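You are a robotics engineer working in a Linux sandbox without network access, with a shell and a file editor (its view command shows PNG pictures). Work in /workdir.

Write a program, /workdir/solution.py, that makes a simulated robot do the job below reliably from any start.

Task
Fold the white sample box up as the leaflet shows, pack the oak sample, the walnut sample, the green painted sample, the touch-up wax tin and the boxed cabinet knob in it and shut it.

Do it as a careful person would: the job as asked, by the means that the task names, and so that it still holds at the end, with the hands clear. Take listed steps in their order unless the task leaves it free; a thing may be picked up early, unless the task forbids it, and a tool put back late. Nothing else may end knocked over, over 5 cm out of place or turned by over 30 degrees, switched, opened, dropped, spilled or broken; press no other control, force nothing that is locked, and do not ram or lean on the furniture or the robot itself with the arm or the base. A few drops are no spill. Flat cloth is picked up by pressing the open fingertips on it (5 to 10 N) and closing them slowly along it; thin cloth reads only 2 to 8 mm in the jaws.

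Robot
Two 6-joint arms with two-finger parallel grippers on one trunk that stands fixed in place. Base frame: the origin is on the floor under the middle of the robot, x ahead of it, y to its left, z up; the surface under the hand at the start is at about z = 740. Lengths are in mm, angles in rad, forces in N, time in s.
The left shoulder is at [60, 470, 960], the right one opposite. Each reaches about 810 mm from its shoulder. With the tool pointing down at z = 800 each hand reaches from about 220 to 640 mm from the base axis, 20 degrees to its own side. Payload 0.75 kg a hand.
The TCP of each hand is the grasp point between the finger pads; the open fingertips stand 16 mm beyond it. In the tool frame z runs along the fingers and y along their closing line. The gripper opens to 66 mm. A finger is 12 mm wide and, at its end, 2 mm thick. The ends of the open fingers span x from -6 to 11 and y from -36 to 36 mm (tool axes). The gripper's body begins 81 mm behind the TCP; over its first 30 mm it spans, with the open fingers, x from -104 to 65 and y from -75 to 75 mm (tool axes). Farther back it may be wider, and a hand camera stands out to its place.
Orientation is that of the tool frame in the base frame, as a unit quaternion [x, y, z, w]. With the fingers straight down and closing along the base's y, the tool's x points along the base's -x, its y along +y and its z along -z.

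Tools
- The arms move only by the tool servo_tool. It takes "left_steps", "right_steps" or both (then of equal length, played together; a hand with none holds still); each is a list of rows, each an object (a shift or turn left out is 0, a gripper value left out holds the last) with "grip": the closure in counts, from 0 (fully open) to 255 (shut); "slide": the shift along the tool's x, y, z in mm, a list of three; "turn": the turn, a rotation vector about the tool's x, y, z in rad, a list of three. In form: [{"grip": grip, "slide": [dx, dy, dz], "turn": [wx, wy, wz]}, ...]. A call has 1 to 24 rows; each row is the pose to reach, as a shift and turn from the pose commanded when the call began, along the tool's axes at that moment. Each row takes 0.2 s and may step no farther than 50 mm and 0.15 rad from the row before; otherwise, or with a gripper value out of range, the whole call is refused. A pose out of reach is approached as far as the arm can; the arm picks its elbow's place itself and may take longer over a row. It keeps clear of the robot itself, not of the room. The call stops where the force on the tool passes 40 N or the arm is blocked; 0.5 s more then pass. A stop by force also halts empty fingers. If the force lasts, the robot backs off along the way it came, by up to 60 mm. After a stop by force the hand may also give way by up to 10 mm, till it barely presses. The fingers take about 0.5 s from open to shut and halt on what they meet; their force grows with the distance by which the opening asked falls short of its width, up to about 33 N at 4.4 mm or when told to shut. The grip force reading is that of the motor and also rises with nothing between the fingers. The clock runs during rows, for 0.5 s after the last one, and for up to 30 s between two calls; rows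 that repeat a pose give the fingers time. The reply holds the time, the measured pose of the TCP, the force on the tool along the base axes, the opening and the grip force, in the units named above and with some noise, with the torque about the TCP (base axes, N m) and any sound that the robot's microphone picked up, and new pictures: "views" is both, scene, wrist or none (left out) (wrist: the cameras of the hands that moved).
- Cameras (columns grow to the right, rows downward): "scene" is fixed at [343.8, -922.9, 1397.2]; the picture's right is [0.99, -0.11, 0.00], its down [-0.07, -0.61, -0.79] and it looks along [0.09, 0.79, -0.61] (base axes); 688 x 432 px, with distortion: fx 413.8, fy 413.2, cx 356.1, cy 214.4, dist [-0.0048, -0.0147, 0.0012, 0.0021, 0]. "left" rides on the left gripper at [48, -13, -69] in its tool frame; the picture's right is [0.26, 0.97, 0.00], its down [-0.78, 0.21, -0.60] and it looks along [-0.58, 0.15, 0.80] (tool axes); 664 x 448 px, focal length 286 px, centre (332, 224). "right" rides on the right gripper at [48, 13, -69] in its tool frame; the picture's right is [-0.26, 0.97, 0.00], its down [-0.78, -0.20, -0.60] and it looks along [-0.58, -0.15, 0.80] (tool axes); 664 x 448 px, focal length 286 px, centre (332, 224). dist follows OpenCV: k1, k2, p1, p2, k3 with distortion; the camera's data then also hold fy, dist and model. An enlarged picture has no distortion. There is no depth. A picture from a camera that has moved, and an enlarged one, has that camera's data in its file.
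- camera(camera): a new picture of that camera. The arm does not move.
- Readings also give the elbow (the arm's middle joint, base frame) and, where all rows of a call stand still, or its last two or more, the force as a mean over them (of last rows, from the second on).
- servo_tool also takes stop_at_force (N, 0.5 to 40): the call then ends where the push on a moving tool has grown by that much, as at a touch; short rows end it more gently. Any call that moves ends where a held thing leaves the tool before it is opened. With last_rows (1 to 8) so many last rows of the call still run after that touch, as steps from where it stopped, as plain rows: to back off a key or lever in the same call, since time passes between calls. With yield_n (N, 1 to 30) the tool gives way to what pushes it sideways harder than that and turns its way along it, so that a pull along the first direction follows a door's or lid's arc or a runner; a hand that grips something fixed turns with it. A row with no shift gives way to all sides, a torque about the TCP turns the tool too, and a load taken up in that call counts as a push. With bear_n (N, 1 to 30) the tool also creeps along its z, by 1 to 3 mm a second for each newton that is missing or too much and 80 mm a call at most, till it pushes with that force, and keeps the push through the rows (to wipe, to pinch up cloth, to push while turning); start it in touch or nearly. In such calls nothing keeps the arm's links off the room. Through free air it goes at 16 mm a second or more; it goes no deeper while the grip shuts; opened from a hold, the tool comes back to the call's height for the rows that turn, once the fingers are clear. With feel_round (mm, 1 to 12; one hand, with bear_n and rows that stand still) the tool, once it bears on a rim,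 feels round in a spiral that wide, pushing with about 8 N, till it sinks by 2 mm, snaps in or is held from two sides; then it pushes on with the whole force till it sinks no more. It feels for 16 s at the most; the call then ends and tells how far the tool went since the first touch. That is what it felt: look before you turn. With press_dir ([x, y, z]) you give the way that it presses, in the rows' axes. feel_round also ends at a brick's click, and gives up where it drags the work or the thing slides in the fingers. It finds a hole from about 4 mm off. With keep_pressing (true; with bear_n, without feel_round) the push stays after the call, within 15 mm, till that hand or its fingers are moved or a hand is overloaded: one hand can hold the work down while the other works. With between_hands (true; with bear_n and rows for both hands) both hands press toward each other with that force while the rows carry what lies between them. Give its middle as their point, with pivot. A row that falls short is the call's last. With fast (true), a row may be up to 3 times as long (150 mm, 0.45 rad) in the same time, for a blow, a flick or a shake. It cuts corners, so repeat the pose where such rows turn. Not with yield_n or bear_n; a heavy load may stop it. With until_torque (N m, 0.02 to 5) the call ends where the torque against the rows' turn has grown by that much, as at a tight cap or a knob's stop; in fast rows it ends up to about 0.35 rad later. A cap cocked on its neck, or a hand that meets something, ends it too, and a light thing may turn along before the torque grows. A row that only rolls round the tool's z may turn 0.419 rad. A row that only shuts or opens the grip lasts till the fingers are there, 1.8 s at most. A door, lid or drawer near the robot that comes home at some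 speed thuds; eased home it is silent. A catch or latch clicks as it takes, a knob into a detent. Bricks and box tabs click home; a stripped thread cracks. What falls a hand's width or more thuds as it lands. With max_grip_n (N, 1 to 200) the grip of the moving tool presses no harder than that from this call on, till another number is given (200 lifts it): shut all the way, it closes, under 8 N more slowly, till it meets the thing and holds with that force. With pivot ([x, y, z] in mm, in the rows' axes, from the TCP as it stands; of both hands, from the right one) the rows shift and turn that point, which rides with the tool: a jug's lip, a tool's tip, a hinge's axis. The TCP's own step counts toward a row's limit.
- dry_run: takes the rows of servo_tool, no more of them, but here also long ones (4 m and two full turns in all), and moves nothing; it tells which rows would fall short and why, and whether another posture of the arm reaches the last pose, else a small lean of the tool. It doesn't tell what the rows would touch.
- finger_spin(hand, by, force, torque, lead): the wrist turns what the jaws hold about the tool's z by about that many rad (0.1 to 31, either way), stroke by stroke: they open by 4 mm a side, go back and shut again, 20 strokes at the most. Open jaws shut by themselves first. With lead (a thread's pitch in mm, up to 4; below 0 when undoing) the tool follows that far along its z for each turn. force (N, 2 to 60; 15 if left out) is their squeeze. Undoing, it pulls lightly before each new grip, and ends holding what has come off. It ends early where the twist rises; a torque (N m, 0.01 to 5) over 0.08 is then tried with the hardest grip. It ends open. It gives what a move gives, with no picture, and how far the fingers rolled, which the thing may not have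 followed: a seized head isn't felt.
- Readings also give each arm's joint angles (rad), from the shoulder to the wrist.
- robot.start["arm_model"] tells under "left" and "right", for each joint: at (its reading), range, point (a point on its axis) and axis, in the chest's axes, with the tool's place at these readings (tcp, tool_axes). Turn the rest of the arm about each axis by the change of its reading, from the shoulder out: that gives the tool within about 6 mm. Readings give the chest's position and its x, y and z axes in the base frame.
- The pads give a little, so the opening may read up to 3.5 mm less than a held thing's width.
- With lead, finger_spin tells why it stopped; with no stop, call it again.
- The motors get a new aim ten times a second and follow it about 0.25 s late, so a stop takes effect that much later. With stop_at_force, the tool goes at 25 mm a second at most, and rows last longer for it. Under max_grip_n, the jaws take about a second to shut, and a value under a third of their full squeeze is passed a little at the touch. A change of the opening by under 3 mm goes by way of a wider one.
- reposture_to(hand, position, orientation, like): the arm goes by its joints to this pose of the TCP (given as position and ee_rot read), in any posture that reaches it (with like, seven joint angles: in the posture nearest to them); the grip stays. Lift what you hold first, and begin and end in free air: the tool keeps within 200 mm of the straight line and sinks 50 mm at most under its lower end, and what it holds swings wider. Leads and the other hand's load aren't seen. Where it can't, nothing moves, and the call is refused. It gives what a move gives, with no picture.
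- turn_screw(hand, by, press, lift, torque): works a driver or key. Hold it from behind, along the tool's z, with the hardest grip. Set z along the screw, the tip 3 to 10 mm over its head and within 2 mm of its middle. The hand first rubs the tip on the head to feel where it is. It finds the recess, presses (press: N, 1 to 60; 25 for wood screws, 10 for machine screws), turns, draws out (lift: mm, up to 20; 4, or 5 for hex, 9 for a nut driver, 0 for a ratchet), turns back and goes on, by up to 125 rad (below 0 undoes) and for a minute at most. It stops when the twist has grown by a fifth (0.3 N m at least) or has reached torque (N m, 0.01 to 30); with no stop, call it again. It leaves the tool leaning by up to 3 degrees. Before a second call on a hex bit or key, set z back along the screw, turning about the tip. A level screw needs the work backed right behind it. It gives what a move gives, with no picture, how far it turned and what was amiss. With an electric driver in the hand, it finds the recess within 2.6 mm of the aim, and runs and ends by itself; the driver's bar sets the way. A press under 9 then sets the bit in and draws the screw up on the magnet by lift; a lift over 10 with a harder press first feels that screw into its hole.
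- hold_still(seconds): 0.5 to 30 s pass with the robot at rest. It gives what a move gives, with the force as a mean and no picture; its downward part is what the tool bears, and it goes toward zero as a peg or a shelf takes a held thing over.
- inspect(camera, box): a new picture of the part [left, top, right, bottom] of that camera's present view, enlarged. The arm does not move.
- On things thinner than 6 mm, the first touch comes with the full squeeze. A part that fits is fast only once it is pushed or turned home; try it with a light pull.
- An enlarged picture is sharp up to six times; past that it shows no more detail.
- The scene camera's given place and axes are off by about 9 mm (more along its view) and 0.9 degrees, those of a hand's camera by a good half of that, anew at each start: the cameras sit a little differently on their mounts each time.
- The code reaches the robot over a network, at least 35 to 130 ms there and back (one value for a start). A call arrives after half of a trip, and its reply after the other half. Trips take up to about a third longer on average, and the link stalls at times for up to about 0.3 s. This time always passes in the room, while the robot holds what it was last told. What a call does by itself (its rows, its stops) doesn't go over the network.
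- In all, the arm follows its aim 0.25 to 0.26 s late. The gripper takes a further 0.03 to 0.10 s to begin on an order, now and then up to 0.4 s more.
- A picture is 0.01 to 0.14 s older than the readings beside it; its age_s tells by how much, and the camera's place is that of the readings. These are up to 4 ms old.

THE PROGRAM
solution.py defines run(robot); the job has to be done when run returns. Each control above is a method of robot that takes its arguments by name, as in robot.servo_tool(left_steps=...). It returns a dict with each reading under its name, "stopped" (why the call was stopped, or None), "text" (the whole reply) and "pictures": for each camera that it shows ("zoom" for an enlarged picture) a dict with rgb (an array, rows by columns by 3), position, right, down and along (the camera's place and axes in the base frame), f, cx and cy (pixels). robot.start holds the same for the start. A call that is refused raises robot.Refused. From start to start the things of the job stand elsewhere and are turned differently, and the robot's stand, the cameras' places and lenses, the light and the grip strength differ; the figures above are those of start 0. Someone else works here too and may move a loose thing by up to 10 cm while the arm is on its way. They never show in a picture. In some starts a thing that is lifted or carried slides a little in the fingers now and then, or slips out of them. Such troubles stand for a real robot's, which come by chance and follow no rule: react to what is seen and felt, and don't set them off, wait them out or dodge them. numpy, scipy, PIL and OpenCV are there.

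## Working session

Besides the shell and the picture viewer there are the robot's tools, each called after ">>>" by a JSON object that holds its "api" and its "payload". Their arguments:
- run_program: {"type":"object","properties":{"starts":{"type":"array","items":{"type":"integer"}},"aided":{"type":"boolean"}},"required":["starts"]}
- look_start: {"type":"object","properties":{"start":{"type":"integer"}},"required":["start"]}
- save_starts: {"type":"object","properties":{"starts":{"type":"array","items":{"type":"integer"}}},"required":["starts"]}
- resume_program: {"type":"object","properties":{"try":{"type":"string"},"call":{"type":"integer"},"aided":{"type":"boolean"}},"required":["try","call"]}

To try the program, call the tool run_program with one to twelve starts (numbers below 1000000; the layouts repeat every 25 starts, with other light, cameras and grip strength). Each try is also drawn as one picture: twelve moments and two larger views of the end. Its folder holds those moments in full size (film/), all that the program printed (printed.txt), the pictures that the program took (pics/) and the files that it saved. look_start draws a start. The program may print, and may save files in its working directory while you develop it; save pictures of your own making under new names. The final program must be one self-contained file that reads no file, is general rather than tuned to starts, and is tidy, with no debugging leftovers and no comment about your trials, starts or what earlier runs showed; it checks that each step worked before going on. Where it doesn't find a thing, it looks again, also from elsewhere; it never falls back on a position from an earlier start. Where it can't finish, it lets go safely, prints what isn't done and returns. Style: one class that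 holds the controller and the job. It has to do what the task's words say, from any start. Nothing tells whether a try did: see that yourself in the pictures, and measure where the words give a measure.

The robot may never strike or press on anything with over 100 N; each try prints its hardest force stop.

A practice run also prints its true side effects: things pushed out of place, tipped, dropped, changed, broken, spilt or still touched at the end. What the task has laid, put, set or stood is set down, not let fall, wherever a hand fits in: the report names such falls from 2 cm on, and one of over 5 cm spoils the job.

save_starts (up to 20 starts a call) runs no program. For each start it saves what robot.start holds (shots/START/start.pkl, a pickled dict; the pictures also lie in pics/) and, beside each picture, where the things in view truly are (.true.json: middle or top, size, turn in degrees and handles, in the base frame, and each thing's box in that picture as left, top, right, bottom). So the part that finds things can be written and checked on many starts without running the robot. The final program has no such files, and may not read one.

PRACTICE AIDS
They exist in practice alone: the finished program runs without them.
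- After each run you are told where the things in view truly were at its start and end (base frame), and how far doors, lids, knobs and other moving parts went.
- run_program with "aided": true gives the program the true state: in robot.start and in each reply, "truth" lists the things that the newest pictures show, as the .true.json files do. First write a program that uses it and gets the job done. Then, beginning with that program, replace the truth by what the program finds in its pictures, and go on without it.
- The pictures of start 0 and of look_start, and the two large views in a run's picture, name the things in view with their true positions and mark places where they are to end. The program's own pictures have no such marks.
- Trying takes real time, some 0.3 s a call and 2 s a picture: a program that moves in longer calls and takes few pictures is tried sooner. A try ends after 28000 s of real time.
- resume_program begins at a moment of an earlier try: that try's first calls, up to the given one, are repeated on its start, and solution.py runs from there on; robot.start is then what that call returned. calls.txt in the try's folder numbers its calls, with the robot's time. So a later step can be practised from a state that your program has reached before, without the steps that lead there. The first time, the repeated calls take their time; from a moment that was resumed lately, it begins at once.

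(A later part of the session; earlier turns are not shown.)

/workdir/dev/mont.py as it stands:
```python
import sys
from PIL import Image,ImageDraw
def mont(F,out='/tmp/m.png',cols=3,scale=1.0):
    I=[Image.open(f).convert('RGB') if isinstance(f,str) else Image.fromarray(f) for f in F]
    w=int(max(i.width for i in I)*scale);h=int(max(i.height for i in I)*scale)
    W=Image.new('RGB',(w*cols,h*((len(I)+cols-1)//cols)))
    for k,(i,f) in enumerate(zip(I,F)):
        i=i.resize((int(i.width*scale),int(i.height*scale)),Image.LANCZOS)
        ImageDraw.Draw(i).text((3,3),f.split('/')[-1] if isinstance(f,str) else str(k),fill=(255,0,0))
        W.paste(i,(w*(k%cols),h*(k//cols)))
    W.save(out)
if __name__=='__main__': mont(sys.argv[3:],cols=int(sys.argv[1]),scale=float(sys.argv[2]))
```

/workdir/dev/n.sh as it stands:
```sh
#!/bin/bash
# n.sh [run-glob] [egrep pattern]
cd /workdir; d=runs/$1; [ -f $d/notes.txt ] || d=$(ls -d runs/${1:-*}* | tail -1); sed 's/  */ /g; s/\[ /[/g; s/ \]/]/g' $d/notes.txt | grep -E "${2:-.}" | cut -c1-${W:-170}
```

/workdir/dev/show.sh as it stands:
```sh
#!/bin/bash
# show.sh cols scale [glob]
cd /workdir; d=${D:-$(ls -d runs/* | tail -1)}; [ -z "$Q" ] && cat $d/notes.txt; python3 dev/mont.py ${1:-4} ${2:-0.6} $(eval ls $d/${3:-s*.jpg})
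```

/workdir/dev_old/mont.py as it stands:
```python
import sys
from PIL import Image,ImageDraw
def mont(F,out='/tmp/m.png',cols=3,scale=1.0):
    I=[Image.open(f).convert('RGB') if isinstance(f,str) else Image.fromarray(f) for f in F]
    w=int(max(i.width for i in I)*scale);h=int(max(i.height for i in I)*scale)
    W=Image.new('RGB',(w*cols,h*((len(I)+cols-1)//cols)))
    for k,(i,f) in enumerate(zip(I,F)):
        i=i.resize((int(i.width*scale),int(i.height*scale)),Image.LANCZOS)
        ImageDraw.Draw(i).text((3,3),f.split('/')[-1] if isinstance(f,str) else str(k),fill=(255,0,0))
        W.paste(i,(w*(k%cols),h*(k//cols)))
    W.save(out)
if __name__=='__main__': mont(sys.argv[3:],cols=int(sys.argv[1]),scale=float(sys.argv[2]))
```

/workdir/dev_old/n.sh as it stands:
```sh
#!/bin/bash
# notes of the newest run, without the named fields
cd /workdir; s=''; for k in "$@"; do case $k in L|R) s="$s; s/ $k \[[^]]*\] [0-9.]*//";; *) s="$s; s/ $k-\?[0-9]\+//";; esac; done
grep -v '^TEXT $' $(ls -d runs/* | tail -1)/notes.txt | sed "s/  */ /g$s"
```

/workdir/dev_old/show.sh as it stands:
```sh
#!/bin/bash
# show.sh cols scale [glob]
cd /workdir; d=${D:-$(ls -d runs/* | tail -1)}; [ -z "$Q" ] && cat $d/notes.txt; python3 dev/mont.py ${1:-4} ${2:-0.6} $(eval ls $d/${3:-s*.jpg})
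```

>>> {"api": "run_program", "payload": {"starts": [0,2,4,10,8,15], "aided": true}}

```text
start 0: the program ran to its end; ended at 873 s after 449 calls; force stops 0; side effects: none; picture: runs/076_start0/film.png
truly, at the start (base frame, mm): white sample box middle [401.0, -156.0, 741.0], turned -12.0 degrees; oak sample middle [684.0, -341.0, 749.0], turned -151.0 degrees; white sample box inside top [401.0, -154.0, 743.0], turned -12.0 degrees; walnut sample middle [493.0, -543.0, 749.0], turned 98.0 degrees; green painted sample middle [526.0, -393.0, 749.0], turned 59.0 degrees; touch-up wax tin middle [610.0, 271.0, 750.0], turned 142.0 degrees; boxed cabinet knob middle [528.0, 390.0, 752.0], turned -104.0 degrees; white sample box right front ear middle [512.0, -300.0, 741.0], turned to -0.0 degrees (shut 90.0, open 0.0); white sample box front wall middle [376.0, -272.0, 741.0], turned to -0.0 degrees (shut 90.0, open 0.0); white sample box wall top middle [369.0, -303.0, 741.0], turned to -0.0 degrees (shut 90.0, open 0.0); white sample box inner wall middle [363.0, -332.0, 741.0], turned to -0.0 degrees (shut 90.0, open 0.0); white sample box right side middle [537.0, -185.0, 741.0], turned to 0.0 degrees (shut 90.0, open 0.0); white sample box left lid wing middle [325.0, 103.0, 741.0], turned to 0.0 degrees (shut 90.0, open 0.0); white sample box lid middle [450.0, 72.0, 741.0], turned to 0.0 degrees (shut 90.0, open 0.0); white sample box left back ear middle [290.0, -12.0, 741.0], turned to 0.0 degrees (shut 90.0, open 0.0); white sample box back wall middle [426.0, -39.0, 741.0], turned to -0.0 degrees (shut 90.0, open 0.0)
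truly, at the end (base frame, mm): white sample box middle [366.0, 154.0, 741.0], turned 1.0 degrees; oak sample middle [315.0, 110.0, 752.0], turned -88.0 degrees; white sample box inside top [366.0, 156.0, 743.0], turned 1.0 degrees; walnut sample middle [432.0, 125.0, 752.0], turned 91.0 degrees; green painted sample middle [377.0, 124.0, 752.0], turned 89.0 degrees; touch-up wax tin middle [306.0, 172.0, 753.0], turned 164.0 degrees; boxed cabinet knob middle [395.0, 191.0, 755.0], turned 168.0 degrees; white sample box lid flap middle [363.0, 291.0, 937.0], turned to 63.4 degrees (shut 90.0, open 0.0); white sample box lid middle [363.0, 305.0, 839.0], turned to 74.8 degrees (shut 90.0, open 0.0); white sample box right lid wing middle [466.0, 287.0, 844.0], turned to 101.1 degrees (shut 90.0, open 0.0); white sample box back wall middle [363.0, 273.0, 747.0], turned to 11.4 degrees (shut 90.0, open 0.0); white sample box right back ear middle [448.0, 237.0, 770.0], turned to 103.4 degrees (shut 90.0, open 0.0); white sample box left side middle [254.0, 151.0, 769.0], turned to 88.8 degrees (shut 90.0, open 0.0); white sample box right side middle [478.0, 157.0, 769.0], turned to 88.8 degrees (shut 90.0, open 0.0); white sample box wall top middle [368.0, 65.0, 797.0], turned to 83.0 degrees (shut 90.0, open 0.0); white sample box inner wall middle [368.0, 69.0, 770.0], turned to 96.2 degrees (shut 90.0, open 0.0)
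truly, parts that move: white sample box right front ear turns from 90 (shut) to 0 (open) degrees: -0 at the start, -77.1 to 164.3 on the way, 89.8 at the end; white sample box front wall turns from 90 (shut) to 0 (open) degrees: -0 at the start, -0.2 to 90.5 on the way, 89.5 at the end; white sample box wall top turns from 90 (shut) to 0 (open) degrees: -0 at the start, -0.1 to 98.2 on the way, 83 at the end; white sample box inner wall turns from 90 (shut) to 0 (open) degrees: -0 at the start, -0 to 109.9 on the way, 96.2 at the end; white sample box right side turns from 90 (shut) to 0 (open) degrees: 0 at the start, 0 to 160.7 on the way, 88.8 at the end; white sample box left lid wing turns from 90 (shut) to 0 (open) degrees: 0 at the start, 0 to 160 on the way, 93.4 at the end; white sample box lid turns from 90 (shut) to 0 (open) degrees: 0 at the start, -0.3 to 125.7 on the way, 74.8 at the end; white sample box left back ear turns from 90 (shut) to 0 (open) degrees: 0 at the start, -72.3 to 167.2 on the way, 103.5 at the end
Stopped, as shutting the lid did not work: the box is not in sight. Not done: shutting the lid.

start 2: the program ran to its end; ended at 831 s after 430 calls; force stops 0; side effects: none; picture: runs/076_start2/film.png
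truly, at the start (base frame, mm): white sample box middle [396.0, -93.0, 741.0], turned 27.0 degrees; oak sample middle [635.0, -477.0, 749.0], turned 81.0 degrees; white sample box inside top [395.0, -91.0, 743.0], turned 27.0 degrees; walnut sample middle [442.0, -387.0, 749.0], turned -109.0 degrees; green painted sample middle [712.0, -221.0, 749.0], turned 176.0 degrees; touch-up wax tin middle [340.0, 414.0, 750.0], turned 82.0 degrees; boxed cabinet knob middle [613.0, 436.0, 752.0], turned -123.0 degrees; white sample box lid middle [291.0, 116.0, 741.0], turned to -0.0 degrees (shut 90.0, open 0.0); white sample box back wall middle [342.0, 14.0, 741.0], turned to -0.0 degrees (shut 90.0, open 0.0); white sample box right lid wing middle [404.0, 177.0, 741.0], turned to 0.0 degrees (shut 90.0, open 0.0); white sample box right back ear middle [467.0, 75.0, 741.0], turned to 0.0 degrees (shut 90.0, open 0.0); white sample box lid flap middle [241.0, 213.0, 741.0], turned to 0.0 degrees (shut 90.0, open 0.0); white sample box left lid wing middle [174.0, 61.0, 741.0], turned to 0.0 degrees (shut 90.0, open 0.0); white sample box left back ear middle [219.0, -50.0, 741.0], turned to 0.0 degrees (shut 90.0, open 0.0); white sample box right side middle [520.0, -30.0, 741.0], turned to 0.0 degrees (shut 90.0, open 0.0); white sample box left front ear middle [325.0, -260.0, 741.0], turned to -0.0 degrees (shut 90.0, open 0.0)
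truly, at the end (base frame, mm): white sample box middle [397.0, -30.0, 741.0], turned 0.0 degrees; white sample box wall top middle [397.0, -118.0, 797.0], turned to 80.4 degrees (shut 90.0, open 0.0); white sample box left front ear middle [315.0, -118.0, 769.0], turned to 89.6 degrees (shut 90.0, open 0.0); white sample box front wall middle [397.0, -122.0, 769.0], turned to 89.6 degrees (shut 90.0, open 0.0); white sample box inner wall middle [397.0, -114.0, 771.0], turned to 98.8 degrees (shut 90.0, open 0.0); white sample box lid flap middle [397.0, -110.0, 769.0], turned to 86.3 degrees (shut 90.0, open 0.0); white sample box left back ear middle [316.0, 59.0, 769.0], turned to 89.8 degrees (shut 90.0, open 0.0); white sample box back wall middle [398.0, 63.0, 769.0], turned to 87.8 degrees (shut 90.0, open 0.0); white sample box lid middle [397.0, -23.0, 794.0], turned to 93.5 degrees (shut 90.0, open 0.0); white sample box left side middle [286.0, -29.0, 769.0], turned to 89.5 degrees (shut 90.0, open 0.0); white sample box left lid wing middle [293.0, -25.0, 773.0], turned to 96.2 degrees (shut 90.0, open 0.0)
truly, parts that move: white sample box lid turns from 90 (shut) to 0 (open) degrees: -0 at the start, -0.4 to 93.5 on the way, 93.5 at the end; white sample box back wall turns from 90 (shut) to 0 (open) degrees: -0 at the start, -0.1 to 87.8 on the way, 87.8 at the end; white sample box right lid wing turns from 90 (shut) to 0 (open) degrees: 0 at the start, 0 to 172 on the way, 100.9 at the end; white sample box right back ear turns from 90 (shut) to 0 (open) degrees: 0 at the start, -27.9 to 153 on the way, 89.6 at the end; white sample box lid flap turns from 90 (shut) to 0 (open) degrees: 0 at the start, 0 to 109.9 on the way, 86.3 at the end;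 white sample box left lid wing turns from 90 (shut) to 0 (open) degrees: 0 at the start, 0 to 165.1 on the way, 96.2 at the end; white sample box left back ear turns from 90 (shut) to 0 (open) degrees: 0 at the start, -41.2 to 166.1 on the way, 89.8 at the end; white sample box right side turns from 90 (shut) to 0 (open) degrees: 0 at the start, 0 to 146.8 on the way, 88.8 at the end
The box is folded up, packed and shut.

start 4: the program ran to its end; ended at 681 s after 343 calls; force stops 0; side effects: none; picture: runs/076_start4/film.png
truly, at the start (base frame, mm): white sample box middle [438.0, 62.0, 741.0], turned -25.0 degrees; oak sample middle [494.0, -247.0, 749.0], turned -165.0 degrees; white sample box inside top [439.0, 64.0, 743.0], turned -25.0 degrees; walnut sample middle [664.0, -222.0, 749.0], turned 164.0 degrees; green painted sample middle [664.0, -306.0, 749.0], turned 155.0 degrees; touch-up wax tin middle [366.0, 465.0, 750.0], turned 21.0 degrees; boxed cabinet knob middle [630.0, 502.0, 752.0], turned -67.0 degrees; white sample box left back ear middle [361.0, 227.0, 741.0], turned to 0.0 degrees (shut 90.0, open 0.0); white sample box left lid wing middle [421.0, 331.0, 741.0], turned to 0.0 degrees (shut 90.0, open 0.0); white sample box back wall middle [488.0, 171.0, 741.0], turned to -0.0 degrees (shut 90.0, open 0.0); white sample box lid middle [536.0, 274.0, 741.0], turned to 0.0 degrees (shut 90.0, open 0.0); white sample box left side middle [312.0, 121.0, 741.0], turned to 0.0 degrees (shut 90.0, open 0.0); white sample box lid flap middle [582.0, 373.0, 741.0], turned to 0.0 degrees (shut 90.0, open 0.0); white sample box right lid wing middle [654.0, 223.0, 741.0], turned to 0.0 degrees (shut 90.0, open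 0.0); white sample box right back ear middle [614.0, 111.0, 741.0], turned to 0.0 degrees (shut 90.0, open 0.0); white sample box left front ear middle [262.0, 14.0, 741.0], turned to -0.0 degrees (shut 90.0, open 0.0)
truly, at the end (base frame, mm): white sample box middle [427.0, -55.0, 741.0], turned 0.0 degrees; oak sample middle [472.0, -407.0, 749.0], turned -179.0 degrees; white sample box inside top [427.0, -53.0, 743.0], turned 0.0 degrees; walnut sample middle [664.0, -222.0, 749.0], turned 164.0 degrees; green painted sample middle [664.0, -306.0, 749.0], turned 155.0 degrees; touch-up wax tin middle [366.0, 465.0, 750.0], turned 21.0 degrees; boxed cabinet knob middle [630.0, 502.0, 752.0], turned -67.0 degrees; white sample box inner wall middle [427.0, -156.0, 801.0], turned to 75.8 degrees (shut 90.0, open 0.0); white sample box left front ear middle [344.0, -143.0, 770.0], turned to 89.5 degrees (shut 90.0, open 0.0); white sample box wall top middle [427.0, -181.0, 788.0], turned to 32.4 degrees (shut 90.0, open 0.0); white sample box left back ear middle [345.0, 31.0, 770.0], turned to 94.7 degrees (shut 90.0, open 0.0); white sample box front wall middle [427.0, -164.0, 763.0], turned to 51.8 degrees (shut 90.0, open 0.0); white sample box left side middle [315.0, -55.0, 769.0], turned to 88.8 degrees (shut 90.0, open 0.0); white sample box left lid wing middle [300.0, 182.0, 742.0], turned to 0.3 degrees (shut 90.0, open 0.0); white sample box lid middle [428.0, 178.0, 742.0], turned to -0.6 degrees (shut 90.0, open 0.0); white sample box back wall middle [428.0, 64.0, 742.0], turned to 0.5 degrees (shut 90.0, open 0.0)
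truly, parts that move: white sample box left back ear turns from 90 (shut) to 0 (open) degrees: 0 at the start, -73.9 to 167.1 on the way, 94.7 at the end; white sample box left lid wing turns from 90 (shut) to 0 (open) degrees: 0 at the start, 0 to 0.3 on the way, 0.3 at the end; white sample box back wall turns from 90 (shut) to 0 (open) degrees: -0 at the start, -0 to 3.9 on the way, 0.5 at the end; white sample box lid turns from 90 (shut) to 0 (open) degrees: 0 at the start, -0.6 to 0 on the way, -0.6 at the end; white sample box left side turns from 90 (shut) to 0 (open) degrees: 0 at the start, 0 to 159.7 on the way, 88.8 at the end; white sample box lid flap turns from 90 (shut) to 0 (open) degrees: 0 at the start, 0 to 0.2 on the way, 0.2 at the end; white sample box right lid wing turns from 90 (shut) to 0 (open) degrees: 0 at the start, 0 to 0.5 on the way, 0.5 at the end; white sample box right back ear turns from 90 (shut) to 0 (open) degrees: 0 at the start, -27.8 to 156 on the way, 88.4 at the end

start 10: the program ran to its end; ended at 912 s after 471 calls; force stops 0; side effects: none; picture: runs/076_start10/film.png
truly, at the start (base frame, mm): white sample box middle [444.0, -9.0, 741.0], turned 5.0 degrees; oak sample middle [312.0, -323.0, 749.0], turned 54.0 degrees; white sample box inside top [444.0, -7.0, 743.0], turned 5.0 degrees; walnut sample middle [694.0, -153.0, 749.0], turned 145.0 degrees; green painted sample middle [490.0, -295.0, 749.0], turned 178.0 degrees; touch-up wax tin middle [386.0, 504.0, 750.0], turned -71.0 degrees; boxed cabinet knob middle [565.0, 423.0, 752.0], turned 4.0 degrees; white sample box left front ear middle [315.0, -138.0, 741.0], turned to -0.0 degrees (shut 90.0, open 0.0); white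 sample box left side middle [305.0, -21.0, 741.0], turned to 0.0 degrees (shut 90.0, open 0.0); white sample box front wall middle [454.0, -128.0, 741.0], turned to -0.0 degrees (shut 90.0, open 0.0); white sample box left back ear middle [295.0, 96.0, 741.0], turned to 0.0 degrees (shut 90.0, open 0.0); white sample box wall top middle [457.0, -158.0, 741.0], turned to -0.0 degrees (shut 90.0, open 0.0); white sample box left lid wing middle [296.0, 216.0, 741.0], turned to 0.0 degrees (shut 90.0, open 0.0); white sample box inner wall middle [459.0, -189.0, 741.0], turned to -0.0 degrees (shut 90.0, open 0.0); white sample box back wall middle [434.0, 110.0, 741.0], turned to -0.0 degrees (shut 90.0, open 0.0); white sample box lid middle [424.0, 224.0, 741.0], turned to 0.0 degrees (shut 90.0, open 0.0)
truly, at the end (base frame, mm): white sample box middle [385.0, 80.0, 741.0], turned 1.0 degrees; oak sample middle [445.0, 45.0, 752.0], turned 94.0 degrees; white sample box inside top [385.0, 81.0, 743.0], turned 1.0 degrees; walnut sample middle [331.0, 39.0, 752.0], turned 89.0 degrees; green painted sample middle [390.0, 45.0, 752.0], turned 89.0 degrees; touch-up wax tin middle [330.0, 103.0, 753.0], turned -54.0 degrees; boxed cabinet knob middle [415.0, 113.0, 755.0], turned -15.0 degrees; white sample box lid flap middle [382.0, 251.0, 924.0], turned to 71.1 degrees (shut 90.0, open 0.0); white sample box left lid wing middle [278.0, 227.0, 837.0], turned to 97.2 degrees (shut 90.0, open 0.0); white sample box lid middle [382.0, 248.0, 828.0], turned to 72.1 degrees (shut 90.0, open 0.0); white sample box right lid wing middle [485.0, 230.0, 837.0], turned to 101.2 degrees (shut 90.0, open 0.0); white sample box left back ear middle [300.0, 163.0, 770.0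], turned to 97.4 degrees (shut 90.0, open 0.0); white sample box back wall middle [383.0, 199.0, 743.0], turned to 3.0 degrees (shut 90.0, open 0.0); white sample box right back ear middle [466.0, 169.0, 770.0], turned to 89.3 degrees (shut 90.0, open 0.0); white sample box left side middle [273.0, 78.0, 769.0], turned to 88.7 degrees (shut 90.0, open 0.0); white sample box right side middle [497.0, 81.0, 769.0], turned to 88.8 degrees (shut 90.0, open 0.0)
truly, parts that move: white sample box left front ear turns from 90 (shut) to 0 (open) degrees: -0 at the start, -72.1 to 165.6 on the way, 89.6 at the end; white sample box left side turns from 90 (shut) to 0 (open) degrees: 0 at the start, 0 to 159.1 on the way, 88.7 at the end; white sample box front wall turns from 90 (shut) to 0 (open) degrees: -0 at the start, -0.2 to 90.7 on the way, 89.6 at the end; white sample box left back ear turns from 90 (shut) to 0 (open) degrees: 0 at the start, -72.1 to 169.6 on the way, 97.4 at the end; white sample box wall top turns from 90 (shut) to 0 (open) degrees: -0 at the start, -0 to 97 on the way, 79.4 at the end; white sample box left lid wing turns from 90 (shut) to 0 (open) degrees: 0 at the start, 0 to 166 on the way, 97.2 at the end; white sample box inner wall turns from 90 (shut) to 0 (open) degrees: -0 at the start, -0 to 110.8 on the way, 99.7 at the end; white sample box back wall turns from 90 (shut) to 0 (open) degrees: -0 at the start, -0.1 to 3 on the way, 3 at the end
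Stopped, as shutting the lid did not work: the box is not in sight. Not done: shutting the lid.

start 8: the program ran to its end; ended at 907 s after 480 calls; force stops 0; side effects: none; picture: runs/076_start8/film.png
truly, at the start (base frame, mm): white sample box middle [461.0, -46.0, 741.0], turned 16.0 degrees; oak sample middle [557.0, -353.0, 749.0], turned 71.0 degrees; white sample box inside top [461.0, -45.0, 743.0], turned 16.0 degrees; walnut sample middle [354.0, -435.0, 749.0], turned 83.0 degrees; green painted sample middle [765.0, -301.0, 749.0], turned 165.0 degrees; touch-up wax tin middle [619.0, 287.0, 750.0], turned -1.0 degrees; boxed cabinet knob middle [519.0, 372.0, 752.0], turned 14.0 degrees; white sample box left back ear middle [295.0, 28.0, 741.0], turned to 0.0 degrees (shut 90.0, open 0.0); white sample box back wall middle [428.0, 68.0, 741.0], turned to -0.0 degrees (shut 90.0, open 0.0); white sample box left lid wing middle [272.0, 145.0, 741.0], turned to 0.0 degrees (shut 90.0, open 0.0); white sample box lid middle [397.0, 178.0, 741.0], turned to 0.0 degrees (shut 90.0, open 0.0); white sample box left side middle [327.0, -85.0, 741.0], turned to 0.0 degrees (shut 90.0, open 0.0); white sample box left front ear middle [360.0, -198.0, 741.0], turned to -0.0 degrees (shut 90.0, open 0.0); white sample box right back ear middle [562.0, 105.0, 741.0], turned to 0.0 degrees (shut 90.0, open 0.0); white sample box lid flap middle [366.0, 283.0, 741.0], turned to 0.0 degrees (shut 90.0, open 0.0); white sample box right lid wing middle [519.0, 217.0, 741.0], turned to 0.0 degrees (shut 90.0, open 0.0)
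truly, at the end (base frame, mm): white sample box middle [383.0, -42.0, 741.0], turned 0.0 degrees; white sample box wall top middle [382.0, -130.0, 797.0], turned to 81.9 degrees (shut 90.0, open 0.0); white sample box left front ear middle [300.0, -130.0, 769.0], turned to 89.6 degrees (shut 90.0, open 0.0); white sample box front wall middle [382.0, -133.0, 769.0], turned to 89.5 degrees (shut 90.0, open 0.0); white sample box inner wall middle [382.0, -126.0, 770.0], turned to 97.3 degrees (shut 90.0, open 0.0); white sample box lid flap middle [382.0, -122.0, 768.0], turned to 86.0 degrees (shut 90.0, open 0.0); white sample box lid middle [383.0, -35.0, 794.0], turned to 93.9 degrees (shut 90.0, open 0.0); white sample box left back ear middle [300.0, 47.0, 769.0], turned to 89.5 degrees (shut 90.0, open 0.0); white sample box back wall middle [383.0, 51.0, 769.0], turned to 87.8 degrees (shut 90.0, open 0.0); white sample box left side middle [271.0, -41.0, 769.0], turned to 89.6 degrees (shut 90.0, open 0.0); white sample box left lid wing middle [278.0, -37.0, 772.0], turned to 95.2 degrees (shut 90.0, open 0.0); white sample box right lid wing middle [486.0, -38.0, 772.0], turned to 99.8 degrees (shut 90.0, open 0.0); white sample box right side middle [494.0, -42.0, 769.0], turned to 90.1 degrees (shut 90.0, open 0.0)
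truly, parts that move: white sample box left back ear turns from 90 (shut) to 0 (open) degrees: 0 at the start, -69.9 to 170.2 on the way, 89.5 at the end; white sample box back wall turns from 90 (shut) to 0 (open) degrees: -0 at the start, -0.1 to 87.8 on the way, 87.8 at the end; white sample box left lid wing turns from 90 (shut) to 0 (open) degrees: 0 at the start, 0 to 163.9 on the way, 95.2 at the end; white sample box lid turns from 90 (shut) to 0 (open) degrees: 0 at the start, -1.1 to 93.9 on the way, 93.9 at the end; white sample box left side turns from 90 (shut) to 0 (open) degrees: 0 at the start, 0 to 158.4 on the way, 89.6 at the end; white sample box left front ear turns from 90 (shut) to 0 (open) degrees: -0 at the start, -70 to 166.1 on the way, 89.6 at the end; white sample box right back ear turns from 90 (shut) to 0 (open) degrees: 0 at the start, -77.3 to 166.5 on the way, 89.5 at the end; white sample box lid flap turns from 90 (shut) to 0 (open) degrees: 0 at the start, 0 to 108.2 on the way, 86 at the end
The box is folded up, packed and shut.

start 15: the program ran to its end; ended at 861 s after 432 calls; force stops 0; side effects: none; picture: runs/076_start15/film.png
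truly, at the start (base frame, mm): white sample box middle [461.0, -72.0, 741.0], turned 13.0 degrees; oak sample middle [525.0, -503.0, 749.0], turned 125.0 degrees; white sample box inside top [461.0, -71.0, 743.0], turned 13.0 degrees; walnut sample middle [600.0, -340.0, 749.0], turned 106.0 degrees; green painted sample middle [427.0, -425.0, 749.0], turned -171.0 degrees; touch-up wax tin middle [659.0, 429.0, 750.0], turned -150.0 degrees; boxed cabinet knob middle [707.0, 219.0, 752.0], turned 6.0 degrees; white sample box left front ear middle [353.0, -219.0, 741.0], turned to -0.0 degrees (shut 90.0, open 0.0); white sample box inner wall middle [503.0, -248.0, 741.0], turned to -0.0 degrees (shut 90.0, open 0.0); white sample box wall top middle [496.0, -219.0, 741.0], turned to -0.0 degrees (shut 90.0, open 0.0); white sample box front wall middle [489.0, -189.0, 741.0], turned to -0.0 degrees (shut 90.0, open 0.0); white sample box left side middle [326.0, -105.0, 741.0], turned to 0.0 degrees (shut 90.0, open 0.0); white sample box right front ear middle [624.0, -155.0, 741.0], turned to -0.0 degrees (shut 90.0, open 0.0); white sample box left back ear middle [299.0, 10.0, 741.0], turned to 0.0 degrees (shut 90.0, open 0.0)
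truly, at the end (base frame, mm): white sample box middle [378.0, -38.0, 741.0], turned 3.0 degrees; white sample box wall top middle [382.0, -126.0, 797.0], turned to 81.2 degrees (shut 90.0, open 0.0); white sample box left front ear middle [299.0, -130.0, 769.0], turned to 89.6 degrees (shut 90.0, open 0.0); white sample box front wall middle [382.0, -129.0, 769.0], turned to 89.6 degrees (shut 90.0, open 0.0); white sample box inner wall middle [382.0, -122.0, 771.0], turned to 97.9 degrees (shut 90.0, open 0.0); white sample box lid flap middle [381.0, -119.0, 767.0], turned to 87.7 degrees (shut 90.0, open 0.0); white sample box back wall middle [373.0, 54.0, 769.0], turned to 89.7 degrees (shut 90.0, open 0.0); white sample box lid middle [377.0, -33.0, 793.0], turned to 92.4 degrees (shut 90.0, open 0.0); white sample box left lid wing middle [272.0, -40.0, 771.0], turned to 94.2 degrees (shut 90.0, open 0.0); white sample box left side middle [266.0, -43.0, 769.0], turned to 89.4 degrees (shut 90.0, open 0.0); white sample box right side middle [488.0, -33.0, 769.0], turned to 91.3 degrees (shut 90.0, open 0.0)
truly, parts that move: white sample box left front ear turns from 90 (shut) to 0 (open) degrees: -0 at the start, -29.2 to 164.1 on the way, 89.6 at the end; white sample box inner wall turns from 90 (shut) to 0 (open) degrees: -0 at the start, -0 to 109.7 on the way, 97.9 at the end; white sample box wall top turns from 90 (shut) to 0 (open) degrees: -0 at the start, -0 to 98.4 on the way, 81.2 at the end; white sample box front wall turns from 90 (shut) to 0 (open) degrees: -0 at the start, -0.2 to 90.6 on the way, 89.6 at the end; white sample box left side turns from 90 (shut) to 0 (open) degrees: 0 at the start, 0 to 147.3 on the way, 89.4 at the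 end; white sample box right front ear turns from 90 (shut) to 0 (open) degrees: -0 at the start, -76.8 to 164.5 on the way, 89.6 at the end; white sample box left back ear turns from 90 (shut) to 0 (open) degrees: 0 at the start, -29.2 to 164.7 on the way, 89.6 at the end; white sample box lid flap turns from 90 (shut) to 0 (open) degrees: 0 at the start, 0 to 112.9 on the way, 87.7 at the end
The box is folded up, packed and shut.
```

```bash
cd /workdir/dev; for s in 0 2 4 10 8 15; do echo == $s; ./n.sh 076_start$s '!!|STOP|LOST|END|shut\?|force|held|rake'; done
```

```text
== 0
t120 force [19.9 33.2] go fold_flap
t192 !! not done
t253 v21 held touc iou 0.89 7531 jaws 49.4 49.4 tilt 1 dz 8
t382 force [21.6 35.] go pry
t466 force [34.9 17.3] go pry
t576 force [35.7 18.5] go pry
t631 v52 held touc iou 0.79 6598 jaws 49.1 49.1 tilt 0 dz 8
t665 v57 held waln iou 0.95 26310 jaws 45.0 45.0 tilt 0 dz 7
t693 v62 held gree iou 0.99 28825 jaws 45.0 45.0 tilt 0 dz 6
t724 v67 held boxe iou 0.98 25722 jaws 42.9 42.9 tilt 0 dz 10
t755 v72 held oak iou 0.96 26685 jaws 45.0 45.0 tilt 0 dz -1
t844 v77 LOST box 385 -37 -0.1 err 18.9 -190.3 -1.5 LBE92/104 LID40/75 ag 1/145
t844 v77 LOST box 372 92 -3.1 err 5.6 -61.7 -4.5 LBE92/104 LID40/75 ag 12/138
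t844 !! shutting the lid the box is not in sight
t849 v78 LOST box 385 -37 -0.1 err 18.9 -190.3 -1.5 LBE92/104 LID40/75 ag 2/133
t849 v78 LOST box 368 92 -3.1 err 1.6 -61.7 -4.5 LBE92/104 LID40/75 ag 18/101
t855 v79 LOST box 385 -37 -0.1 err 18.9 -190.3 -1.5 LBE92/104 LID40/75 ag 1/133
t855 v79 LOST box 372 92 -3.1 err 5.6 -61.7 -4.5 LBE92/104 LID40/75 ag 11/102
t860 v80 LOST box 385 -37 -0.1 err 18.9 -190.3 -1.5 LBE92/104 LID40/75 ag 0/132
t860 v80 LOST box 372 92 -3.1 err 5.6 -61.7 -4.5 LBE92/104 LID40/75 ag 14/102
t865 v81 LOST box 385 -37 -0.1 err 18.9 -190.3 -1.5 LBE92/104 LID40/75 ag 1/132
t865 v81 LOST box 372 92 -3.1 err 5.6 -61.7 -4.5 LBE92/104 LID40/75 ag 13/105
t873 END #31 box 385 -37 -0.1 err 19.0 -190.7 -1.6 LS90/89 RS90/89 LBE92/104 RBE95/103 BW50/11 LID40/75 LW93/93 RW100/101 FLAP60/63 {'oak ': [-52.0, -43.0, 12.0], 'waln':
== 2
t132 force [17.2 35.7] go pry
t437 force [35.1 15.5] go pry
t524 force [32.7 16.1] go pry
t578 v45 held touc iou 0.75 4622 jaws 49.0 49.0 tilt 0 dz 8
t601 v50 held touc iou 0.78 7375 jaws 49.5 49.5 tilt 0 dz 9
t635 v56 held waln iou 0.92 26317 jaws 45.0 45.0 tilt 0 dz 8
t666 v61 held boxe iou 0.99 30182 jaws 43.0 43.0 tilt 1 dz 9
t698 v66 held oak iou 0.87 28195 jaws 45.0 45.0 tilt 0 dz 4
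t713 rake gree
t735 v73 held gree iou 0.99 25494 jaws 45.0 45.0 tilt 0 dz 7
t829 v77 shut? box 397 -35 -0.9 err -0.2 -5.1 -0.7 BW88/? LID93/94 FLAP88/86
t831 END #28 box 397 -35 -0.9 err -0.2 -5.1 -0.6 LS90/90 LFE90/90 RFE90/90 LBE92/90 FW90/90 WT83/80 IW97/99 BW88/88 LID93/94 FLAP88/86 {'oak ': [5.0, -29.0, 12.0], 'waln'
== 4
t90 v7 held oak iou 0.96 25157 jaws 45.1 45.1 tilt 0 dz 7
t158 force [22.2 35.3] go pry
t166 force [19.9 33.5] go fold_flap
t379 force [22.7 35.] go pry
t432 !! not done
t436 v34 LOST box 416 -42 -1.5 err 7.0 2.0 -0.3 IW20/72 ag 2/8
t494 !! not done
t498 v37 LOST box 421 -44 -1.0 err 7.0 2.6 -0.1 IW20/72 ag 0/9
t556 !! not done
t560 v40 LOST box 425 -47 -0.9 err 6.6 2.1 -0.2 IW20/72 ag 0/8
t618 !! not done
t622 v43 LOST box 428 -50 -0.6 err 6.7 2.1 0.1 IW20/76 ag 1/8
t680 !! not done
== 10
t111 force [19. 32.2] go pry
t120 force [18.2 31.7] go fold_flap
t149 v12 held oak iou 0.96 32717 jaws 45.1 45.1 tilt 0 dz 7
t174 v17 held gree iou 0.99 34550 jaws 45.1 45.1 tilt 0 dz 5
t389 force [19.7 33.1] go pry
t478 force [31.7 16.5] go pry
t627 v53 held oak iou 0.96 33164 jaws 45.1 45.1 tilt 1 dz 8
t654 v58 held touc iou 0.74 10337 jaws 49.4 49.4 tilt 0 dz 9
t710 v68 held gree iou 0.99 34810 jaws 45.1 45.1 tilt 0 dz 8
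t740 v73 held boxe iou 0.99 39452 jaws 42.9 42.9 tilt 0 dz 7
t759 rake waln
t781 v80 held waln iou 0.93 29689 jaws 45.1 45.1 tilt 1 dz 3
t881 v86 LOST box 386 -38 0.2 err 1.0 -118.0 -0.7 LID40/72 FLAP60/71 ag 24/153
t881 v86 LOST box 280 -108 -26.8 err -104.7 -187.7 -27.7 LID40/72 FLAP60/71 ag 5/131
t881 !! shutting the lid the box is not in sight
t887 v87 LOST box 386 -38 0.2 err 1.0 -118.1 -0.8 BW50/3 LID40/72 FLAP60/71 ag 23/138
t887 v87 LOST box 504 12 -32.8 err 119.3 -67.8 -33.8 BW50/3 LID40/72 FLAP60/71 ag 8/132
t892 v88 LOST box 386 -38 0.2 err 1.0 -118.1 -0.8 BW50/3 LID40/72 FLAP60/71 ag 23/136
t892 v88 LOST box 504 12 -32.8 err 119.3 -67.8 -33.8 BW50/3 LID40/72 FLAP60/71 ag 8/132
t898 v89 LOST box 386 -38 0.2 err 1.0 -118.1 -0.8 BW50/3 LID40/72 FLAP60/71 ag 24/136
t898 v89 LOST box 356 88 -35.8 err -28.7 8.2 -36.8 BW50/3 LID40/72 FLAP60/71 ag 5/124
t903 v90 LOST box 386 -38 0.2 err 1.0 -118.1 -0.8 BW50/3 LID40/72 FLAP60/71 ag 21/136
t903 v90 LOST box 356 84 -35.8 err -28.7 4.2 -36.8 BW50/3 LID40/72 FLAP60/71 ag 7/131
t911 END #29 box 386 -38 0.2 err 1.1 -117.9 -0.6 LS90/89 RS90/89 LBE95/97 RBE87/89 BW50/3 LID40/72 LW98/97 RW100/101 FLAP60/71 {'oak ': [60.0, -36.0, 12.0], 'waln': [-54.
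== 8
t87 v7 held boxe iou 0.99 25434 jaws 43.1 43.1 tilt 1 dz 9
t134 force [19. 31.1] go pry
t216 !! not done
t462 force [33.3 15.5] go pry
t574 force [33.9 21.3] go pry
t608 !! packing the things the touch-up wax tin is not in sight
t660 v57 held waln iou 0.96 28597 jaws 45.0 45.0 tilt 0 dz 9
t708 v66 held boxe iou 0.98 23853 jaws 43.1 43.1 tilt 0 dz 10
t738 v71 held oak iou 0.94 29363 jaws 45.0 45.0 tilt 0 dz 10
t769 v76 held touc iou 0.83 7824 jaws 49.0 49.0 tilt 1 dz 8
t788 rake gree
t810 v83 held gree iou 0.98 28556 jaws 45.0 45.0 tilt 1 dz -0
t904 v87 shut? box 384 -41 0.0 err 1.6 0.8 0.3 LBE94/90 BW88/? LID93/94 FLAP88/86
t907 END #32 box 384 -41 0.0 err 1.6 0.7 0.3 LS90/90 LFE90/90 RFE90/90 LBE94/90 FW90/90 WT83/82 IW97/97 BW88/88 LID93/94 FLAP88/86 {'oak ': [8.0, -29.0, 12.0], 'waln': [6
== 15
t109 force [18.2 32.2] go pry
t192 !! not done
t354 force [21.7 33.5] go pry
t436 force [33.5 15.9] go pry
t559 force [31.4 18.2] go pry
t613 v49 held gree iou 0.99 28079 jaws 45.0 45.0 tilt 0 dz 8
t642 v55 held oak iou 0.89 28484 jaws 45.0 45.0 tilt 0 dz 6
t673 v60 held waln iou 0.98 28137 jaws 45.0 45.0 tilt 1 dz 7
t705 v65 held touc iou 0.86 6961 jaws 49.7 49.7 tilt 0 dz 7
t762 v75 held boxe iou 0.94 24724 jaws 43.0 43.0 tilt 1 dz 7
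t858 v80 shut? box 379 -43 1.9 err 1.4 -5.0 -0.9 BW88/? LID94/92 FLAP88/88
t861 END #30 box 379 -43 1.9 err 1.4 -5.1 -1.0 LFE90/90 RFE90/90 LBE91/90 FW90/90 WT83/81 IW97/98 BW88/90 LID94/92 FLAP88/88 {'oak ': [5.0, -34.0, 12.0], 'waln': [-58.0, 
```

```bash
cd /workdir/dev; ./n.sh 076_start0 | sed -n '/shutting the lid #/,/not in sight/p' | head -14; ./n.sh 076_start10 | sed -n '/shutting the lid #/,/not in sight/p' | head -12;  ./n.sh 076_start2 | sed -n '/shutting the lid #/,$p' | head -12; ls ../runs/076_start0/s*.jpg | tail -12; Q=1 D=runs/076_start0 ./show.sh 3 0.6 's02[0-5]*.jpg'
```

```text
t770 > shutting the lid #25
t775 v75 confi box 385 -37 -0.1 err 1.7 -2.2 -0.3 LBE92/78 ag 15/22
t794 #26 lift_lid box 385 -37 -0.1 err 2.1 -0.4 -0.7 tilt4 LID0/43 FLAP60/46
t816 #27 raise_lid box 385 -37 -0.1 err -0.3 5.5 -0.5 LID40/111 LW93/103 FLAP60/65
t832 #28 shut box 385 -37 -0.1 err 3.7 -99.7 1.5 LID40/126
t840 #29 shut box 385 -37 -0.1 err 6.2 -183.3 1.8 LBE92/136 RBE95/125 BW50/2 LID40/109 LW93/100 RW100/105 FLAP60/102
t844 v77 LOST box 385 -37 -0.1 err 18.9 -190.3 -1.5 LBE92/104 LID40/75 ag 1/145
t844 v77 LOST box 372 92 -3.1 err 5.6 -61.7 -4.5 LBE92/104 LID40/75 ag 12/138
t844 v77 watch box 385 -37 -0.1 err 18.9 -190.3 -1.5 LBE92/104 LID40/75 ag 1/145
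t844 !! shutting the lid the box is not in sight
t805 > shutting the lid #23
t810 v84 confi box 386 -38 0.2 err 3.2 -0.9 -0.1 LBE95/78 ag 14/14
t829 #24 lift_lid box 386 -38 0.2 err 3.2 2.3 -0.1 tilt4 LID0/43 FLAP60/46
t852 #25 raise_lid box 386 -38 0.2 err 1.3 5.8 -0.8 LID40/117 FLAP60/74
t869 #26 shut box 386 -38 0.2 err 7.2 -57.7 -0.1 LID40/127 FLAP60/117
t877 #27 shut box 386 -38 0.2 err 0.9 -117.9 -0.5 BW50/0 LID40/73 FLAP60/113
t881 v86 LOST box 386 -38 0.2 err 1.0 -118.0 -0.7 LID40/72 FLAP60/71 ag 24/153
t881 v86 LOST box 280 -108 -26.8 err -104.7 -187.7 -27.7 LID40/72 FLAP60/71 ag 5/131
t881 v86 watch box 386 -38 0.2 err 1.0 -118.0 -0.7 LID40/72 FLAP60/71 ag 24/153
t881 !! shutting the lid the box is not in sight
t752 > shutting the lid #23
t757 v76 confi box 401 -37 -0.4 err 1.9 -5.8 -0.7 LBE92/80 ag 16/17
t776 #24 lift_lid box 401 -37 -0.4 err 2.6 -4.3 -0.6 tilt3 LID0/37 FLAP60/47
t798 #25 raise_lid box 401 -37 -0.4 err 2.3 -3.4 -0.4 LID40/68 FLAP60/56
t817 #26 shut box 401 -37 -0.4 err 3.9 -7.0 -0.2 BW50/88 LID40/93 FLAP60/86
t825 #27 shut box 401 -37 -0.4 err 3.9 -7.0 -0.2 BW50/88 LID40/94 FLAP60/86
t829 v77 shut? box 397 -35 -0.9 err -0.2 -5.1 -0.7 BW88/? LID93/94 FLAP88/86
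t831 END #28 box 397 -35 -0.9 err -0.2 -5.1 -0.6 LS90/90 LFE90/90 RFE90/90 LBE92/90 FW90/90 WT83/80 IW97/99 BW88/88 LID93/94 FLAP88/86 {'oak ': [5.0, -29.0, 12.0], 'waln'
../runs/076_start0/s020_folding_the_far_wing.jpg
../runs/076_start0/s021_fold_flap.jpg
../runs/076_start0/s022_folding_the_lid_s_flap.jpg
../runs/076_start0/s023_fold_flap.jpg
../runs/076_start0/s024_packing_the_things.jpg
../runs/076_start0/s025_shutting_the_lid.jpg
../runs/076_start0/s026_lift_lid.jpg
../runs/076_start0/s027_raise_lid.jpg
../runs/076_start0/s028_shut.jpg
../runs/076_start0/s029_shut.jpg
../runs/076_start0/s030_trouble.jpg
../runs/076_start0/s031_end.jpg
```

View /tmp/m.png

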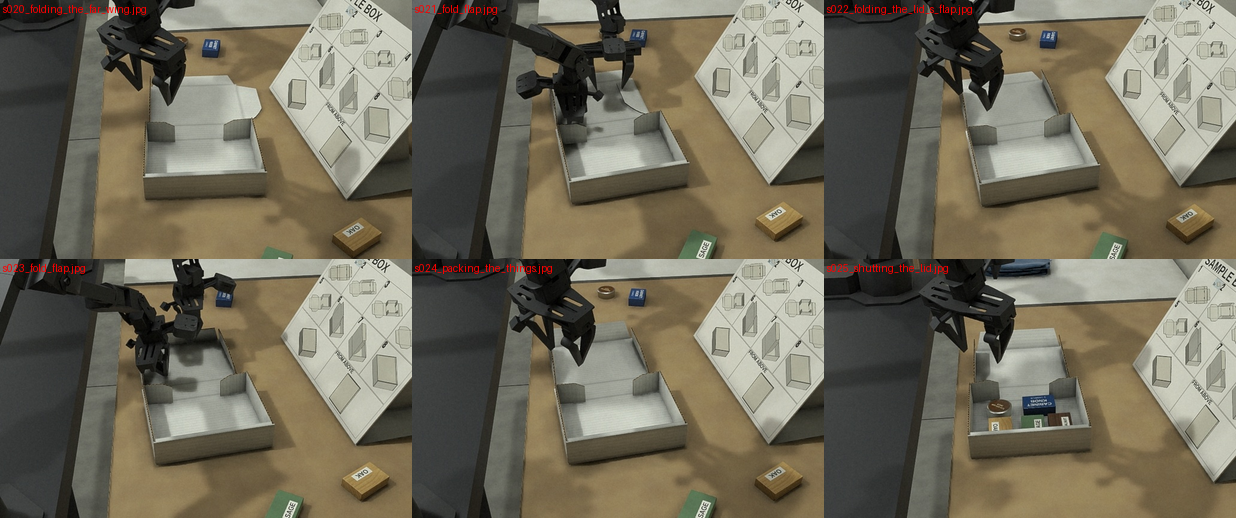

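```bash
cd /workdir; python3 dev/mont.py 3 0.8 runs/076_start0/s02[678]*.jpg runs/076_start10/s02[456]*.jpg runs/076_start2/s02[456]*.jpg; for s in 8 15; do dev/n.sh 076_start$s '#.*(lift_lid|raise_lid)'; done; for s in 1 5; do dev/n.sh 073_start$s '#.*(lift_lid|raise_lid)'; done; for s in 0 10 2 8 15; do dev/n.sh 076_start$s 'LW|RW' | grep watch | tail -2; done
```

```text
t852 #28 lift_lid box 386 -41 0.7 err 3.6 2.6 0.2 LID0/12 FLAP60/52
t875 #29 raise_lid box 386 -41 0.7 err 2.6 3.2 0.4 LID40/68
t805 #26 lift_lid box 379 -41 2.7 err 1.9 -4.5 -0.2 LID0/12 FLAP62/53
t827 #27 raise_lid box 379 -41 2.7 err 1.2 -1.6 -0.4 LID40/68
t986 #32 lift_lid box 386 -39 0.5 err 1.0 2.7 -0.2 LID0/12 FLAP60/52
t1008 #33 raise_lid box 386 -39 0.5 err 1.0 5.2 -0.0 LID40/68
t1037 #29 lift_lid box 394 11 -0.9 err -1.2 0.4 -0.1 LID0/12 FLAP59/52
t1060 #30 raise_lid box 394 11 -0.9 err -2.5 -0.4 -0.9 LID40/68 RW95/100
t487 v38 watch box 443 -113 -3.1 err -1.6 -1.7 -0.3 LW92/93 ag 131/142
t553 v43 watch box 419 -147 7.0 err -1.8 -1.7 -0.5 RW100/? ag 125/138
t500 v41 watch box 434 -94 0.9 err 1.0 0.8 -0.2 LW96/97 ag 128/140
t548 v44 watch box 443 -87 4.8 err 0.6 0.5 -0.3 RW101/? ag 128/141
t458 v33 watch box 414 -80 -1.7 err -1.8 -5.7 -0.8 LW95/97 ag 126/137
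t499 v36 watch box 426 -71 3.3 err -1.6 -5.4 -0.9 RW101/? ag 121/133
t484 v38 watch box 447 -97 -2.4 err 2.2 1.0 0.2 LW95/96 ag 130/139
t551 v43 watch box 400 -133 4.5 err 2.0 1.0 0.3 RW100/? ag 118/132
t458 v33 watch box 446 -83 -2.8 err 0.1 -5.7 -1.0 LW94/94 ag 136/147
t520 v38 watch box 455 -62 2.6 err 0.4 -5.6 -1.2 RW100/? ag 131/149
```

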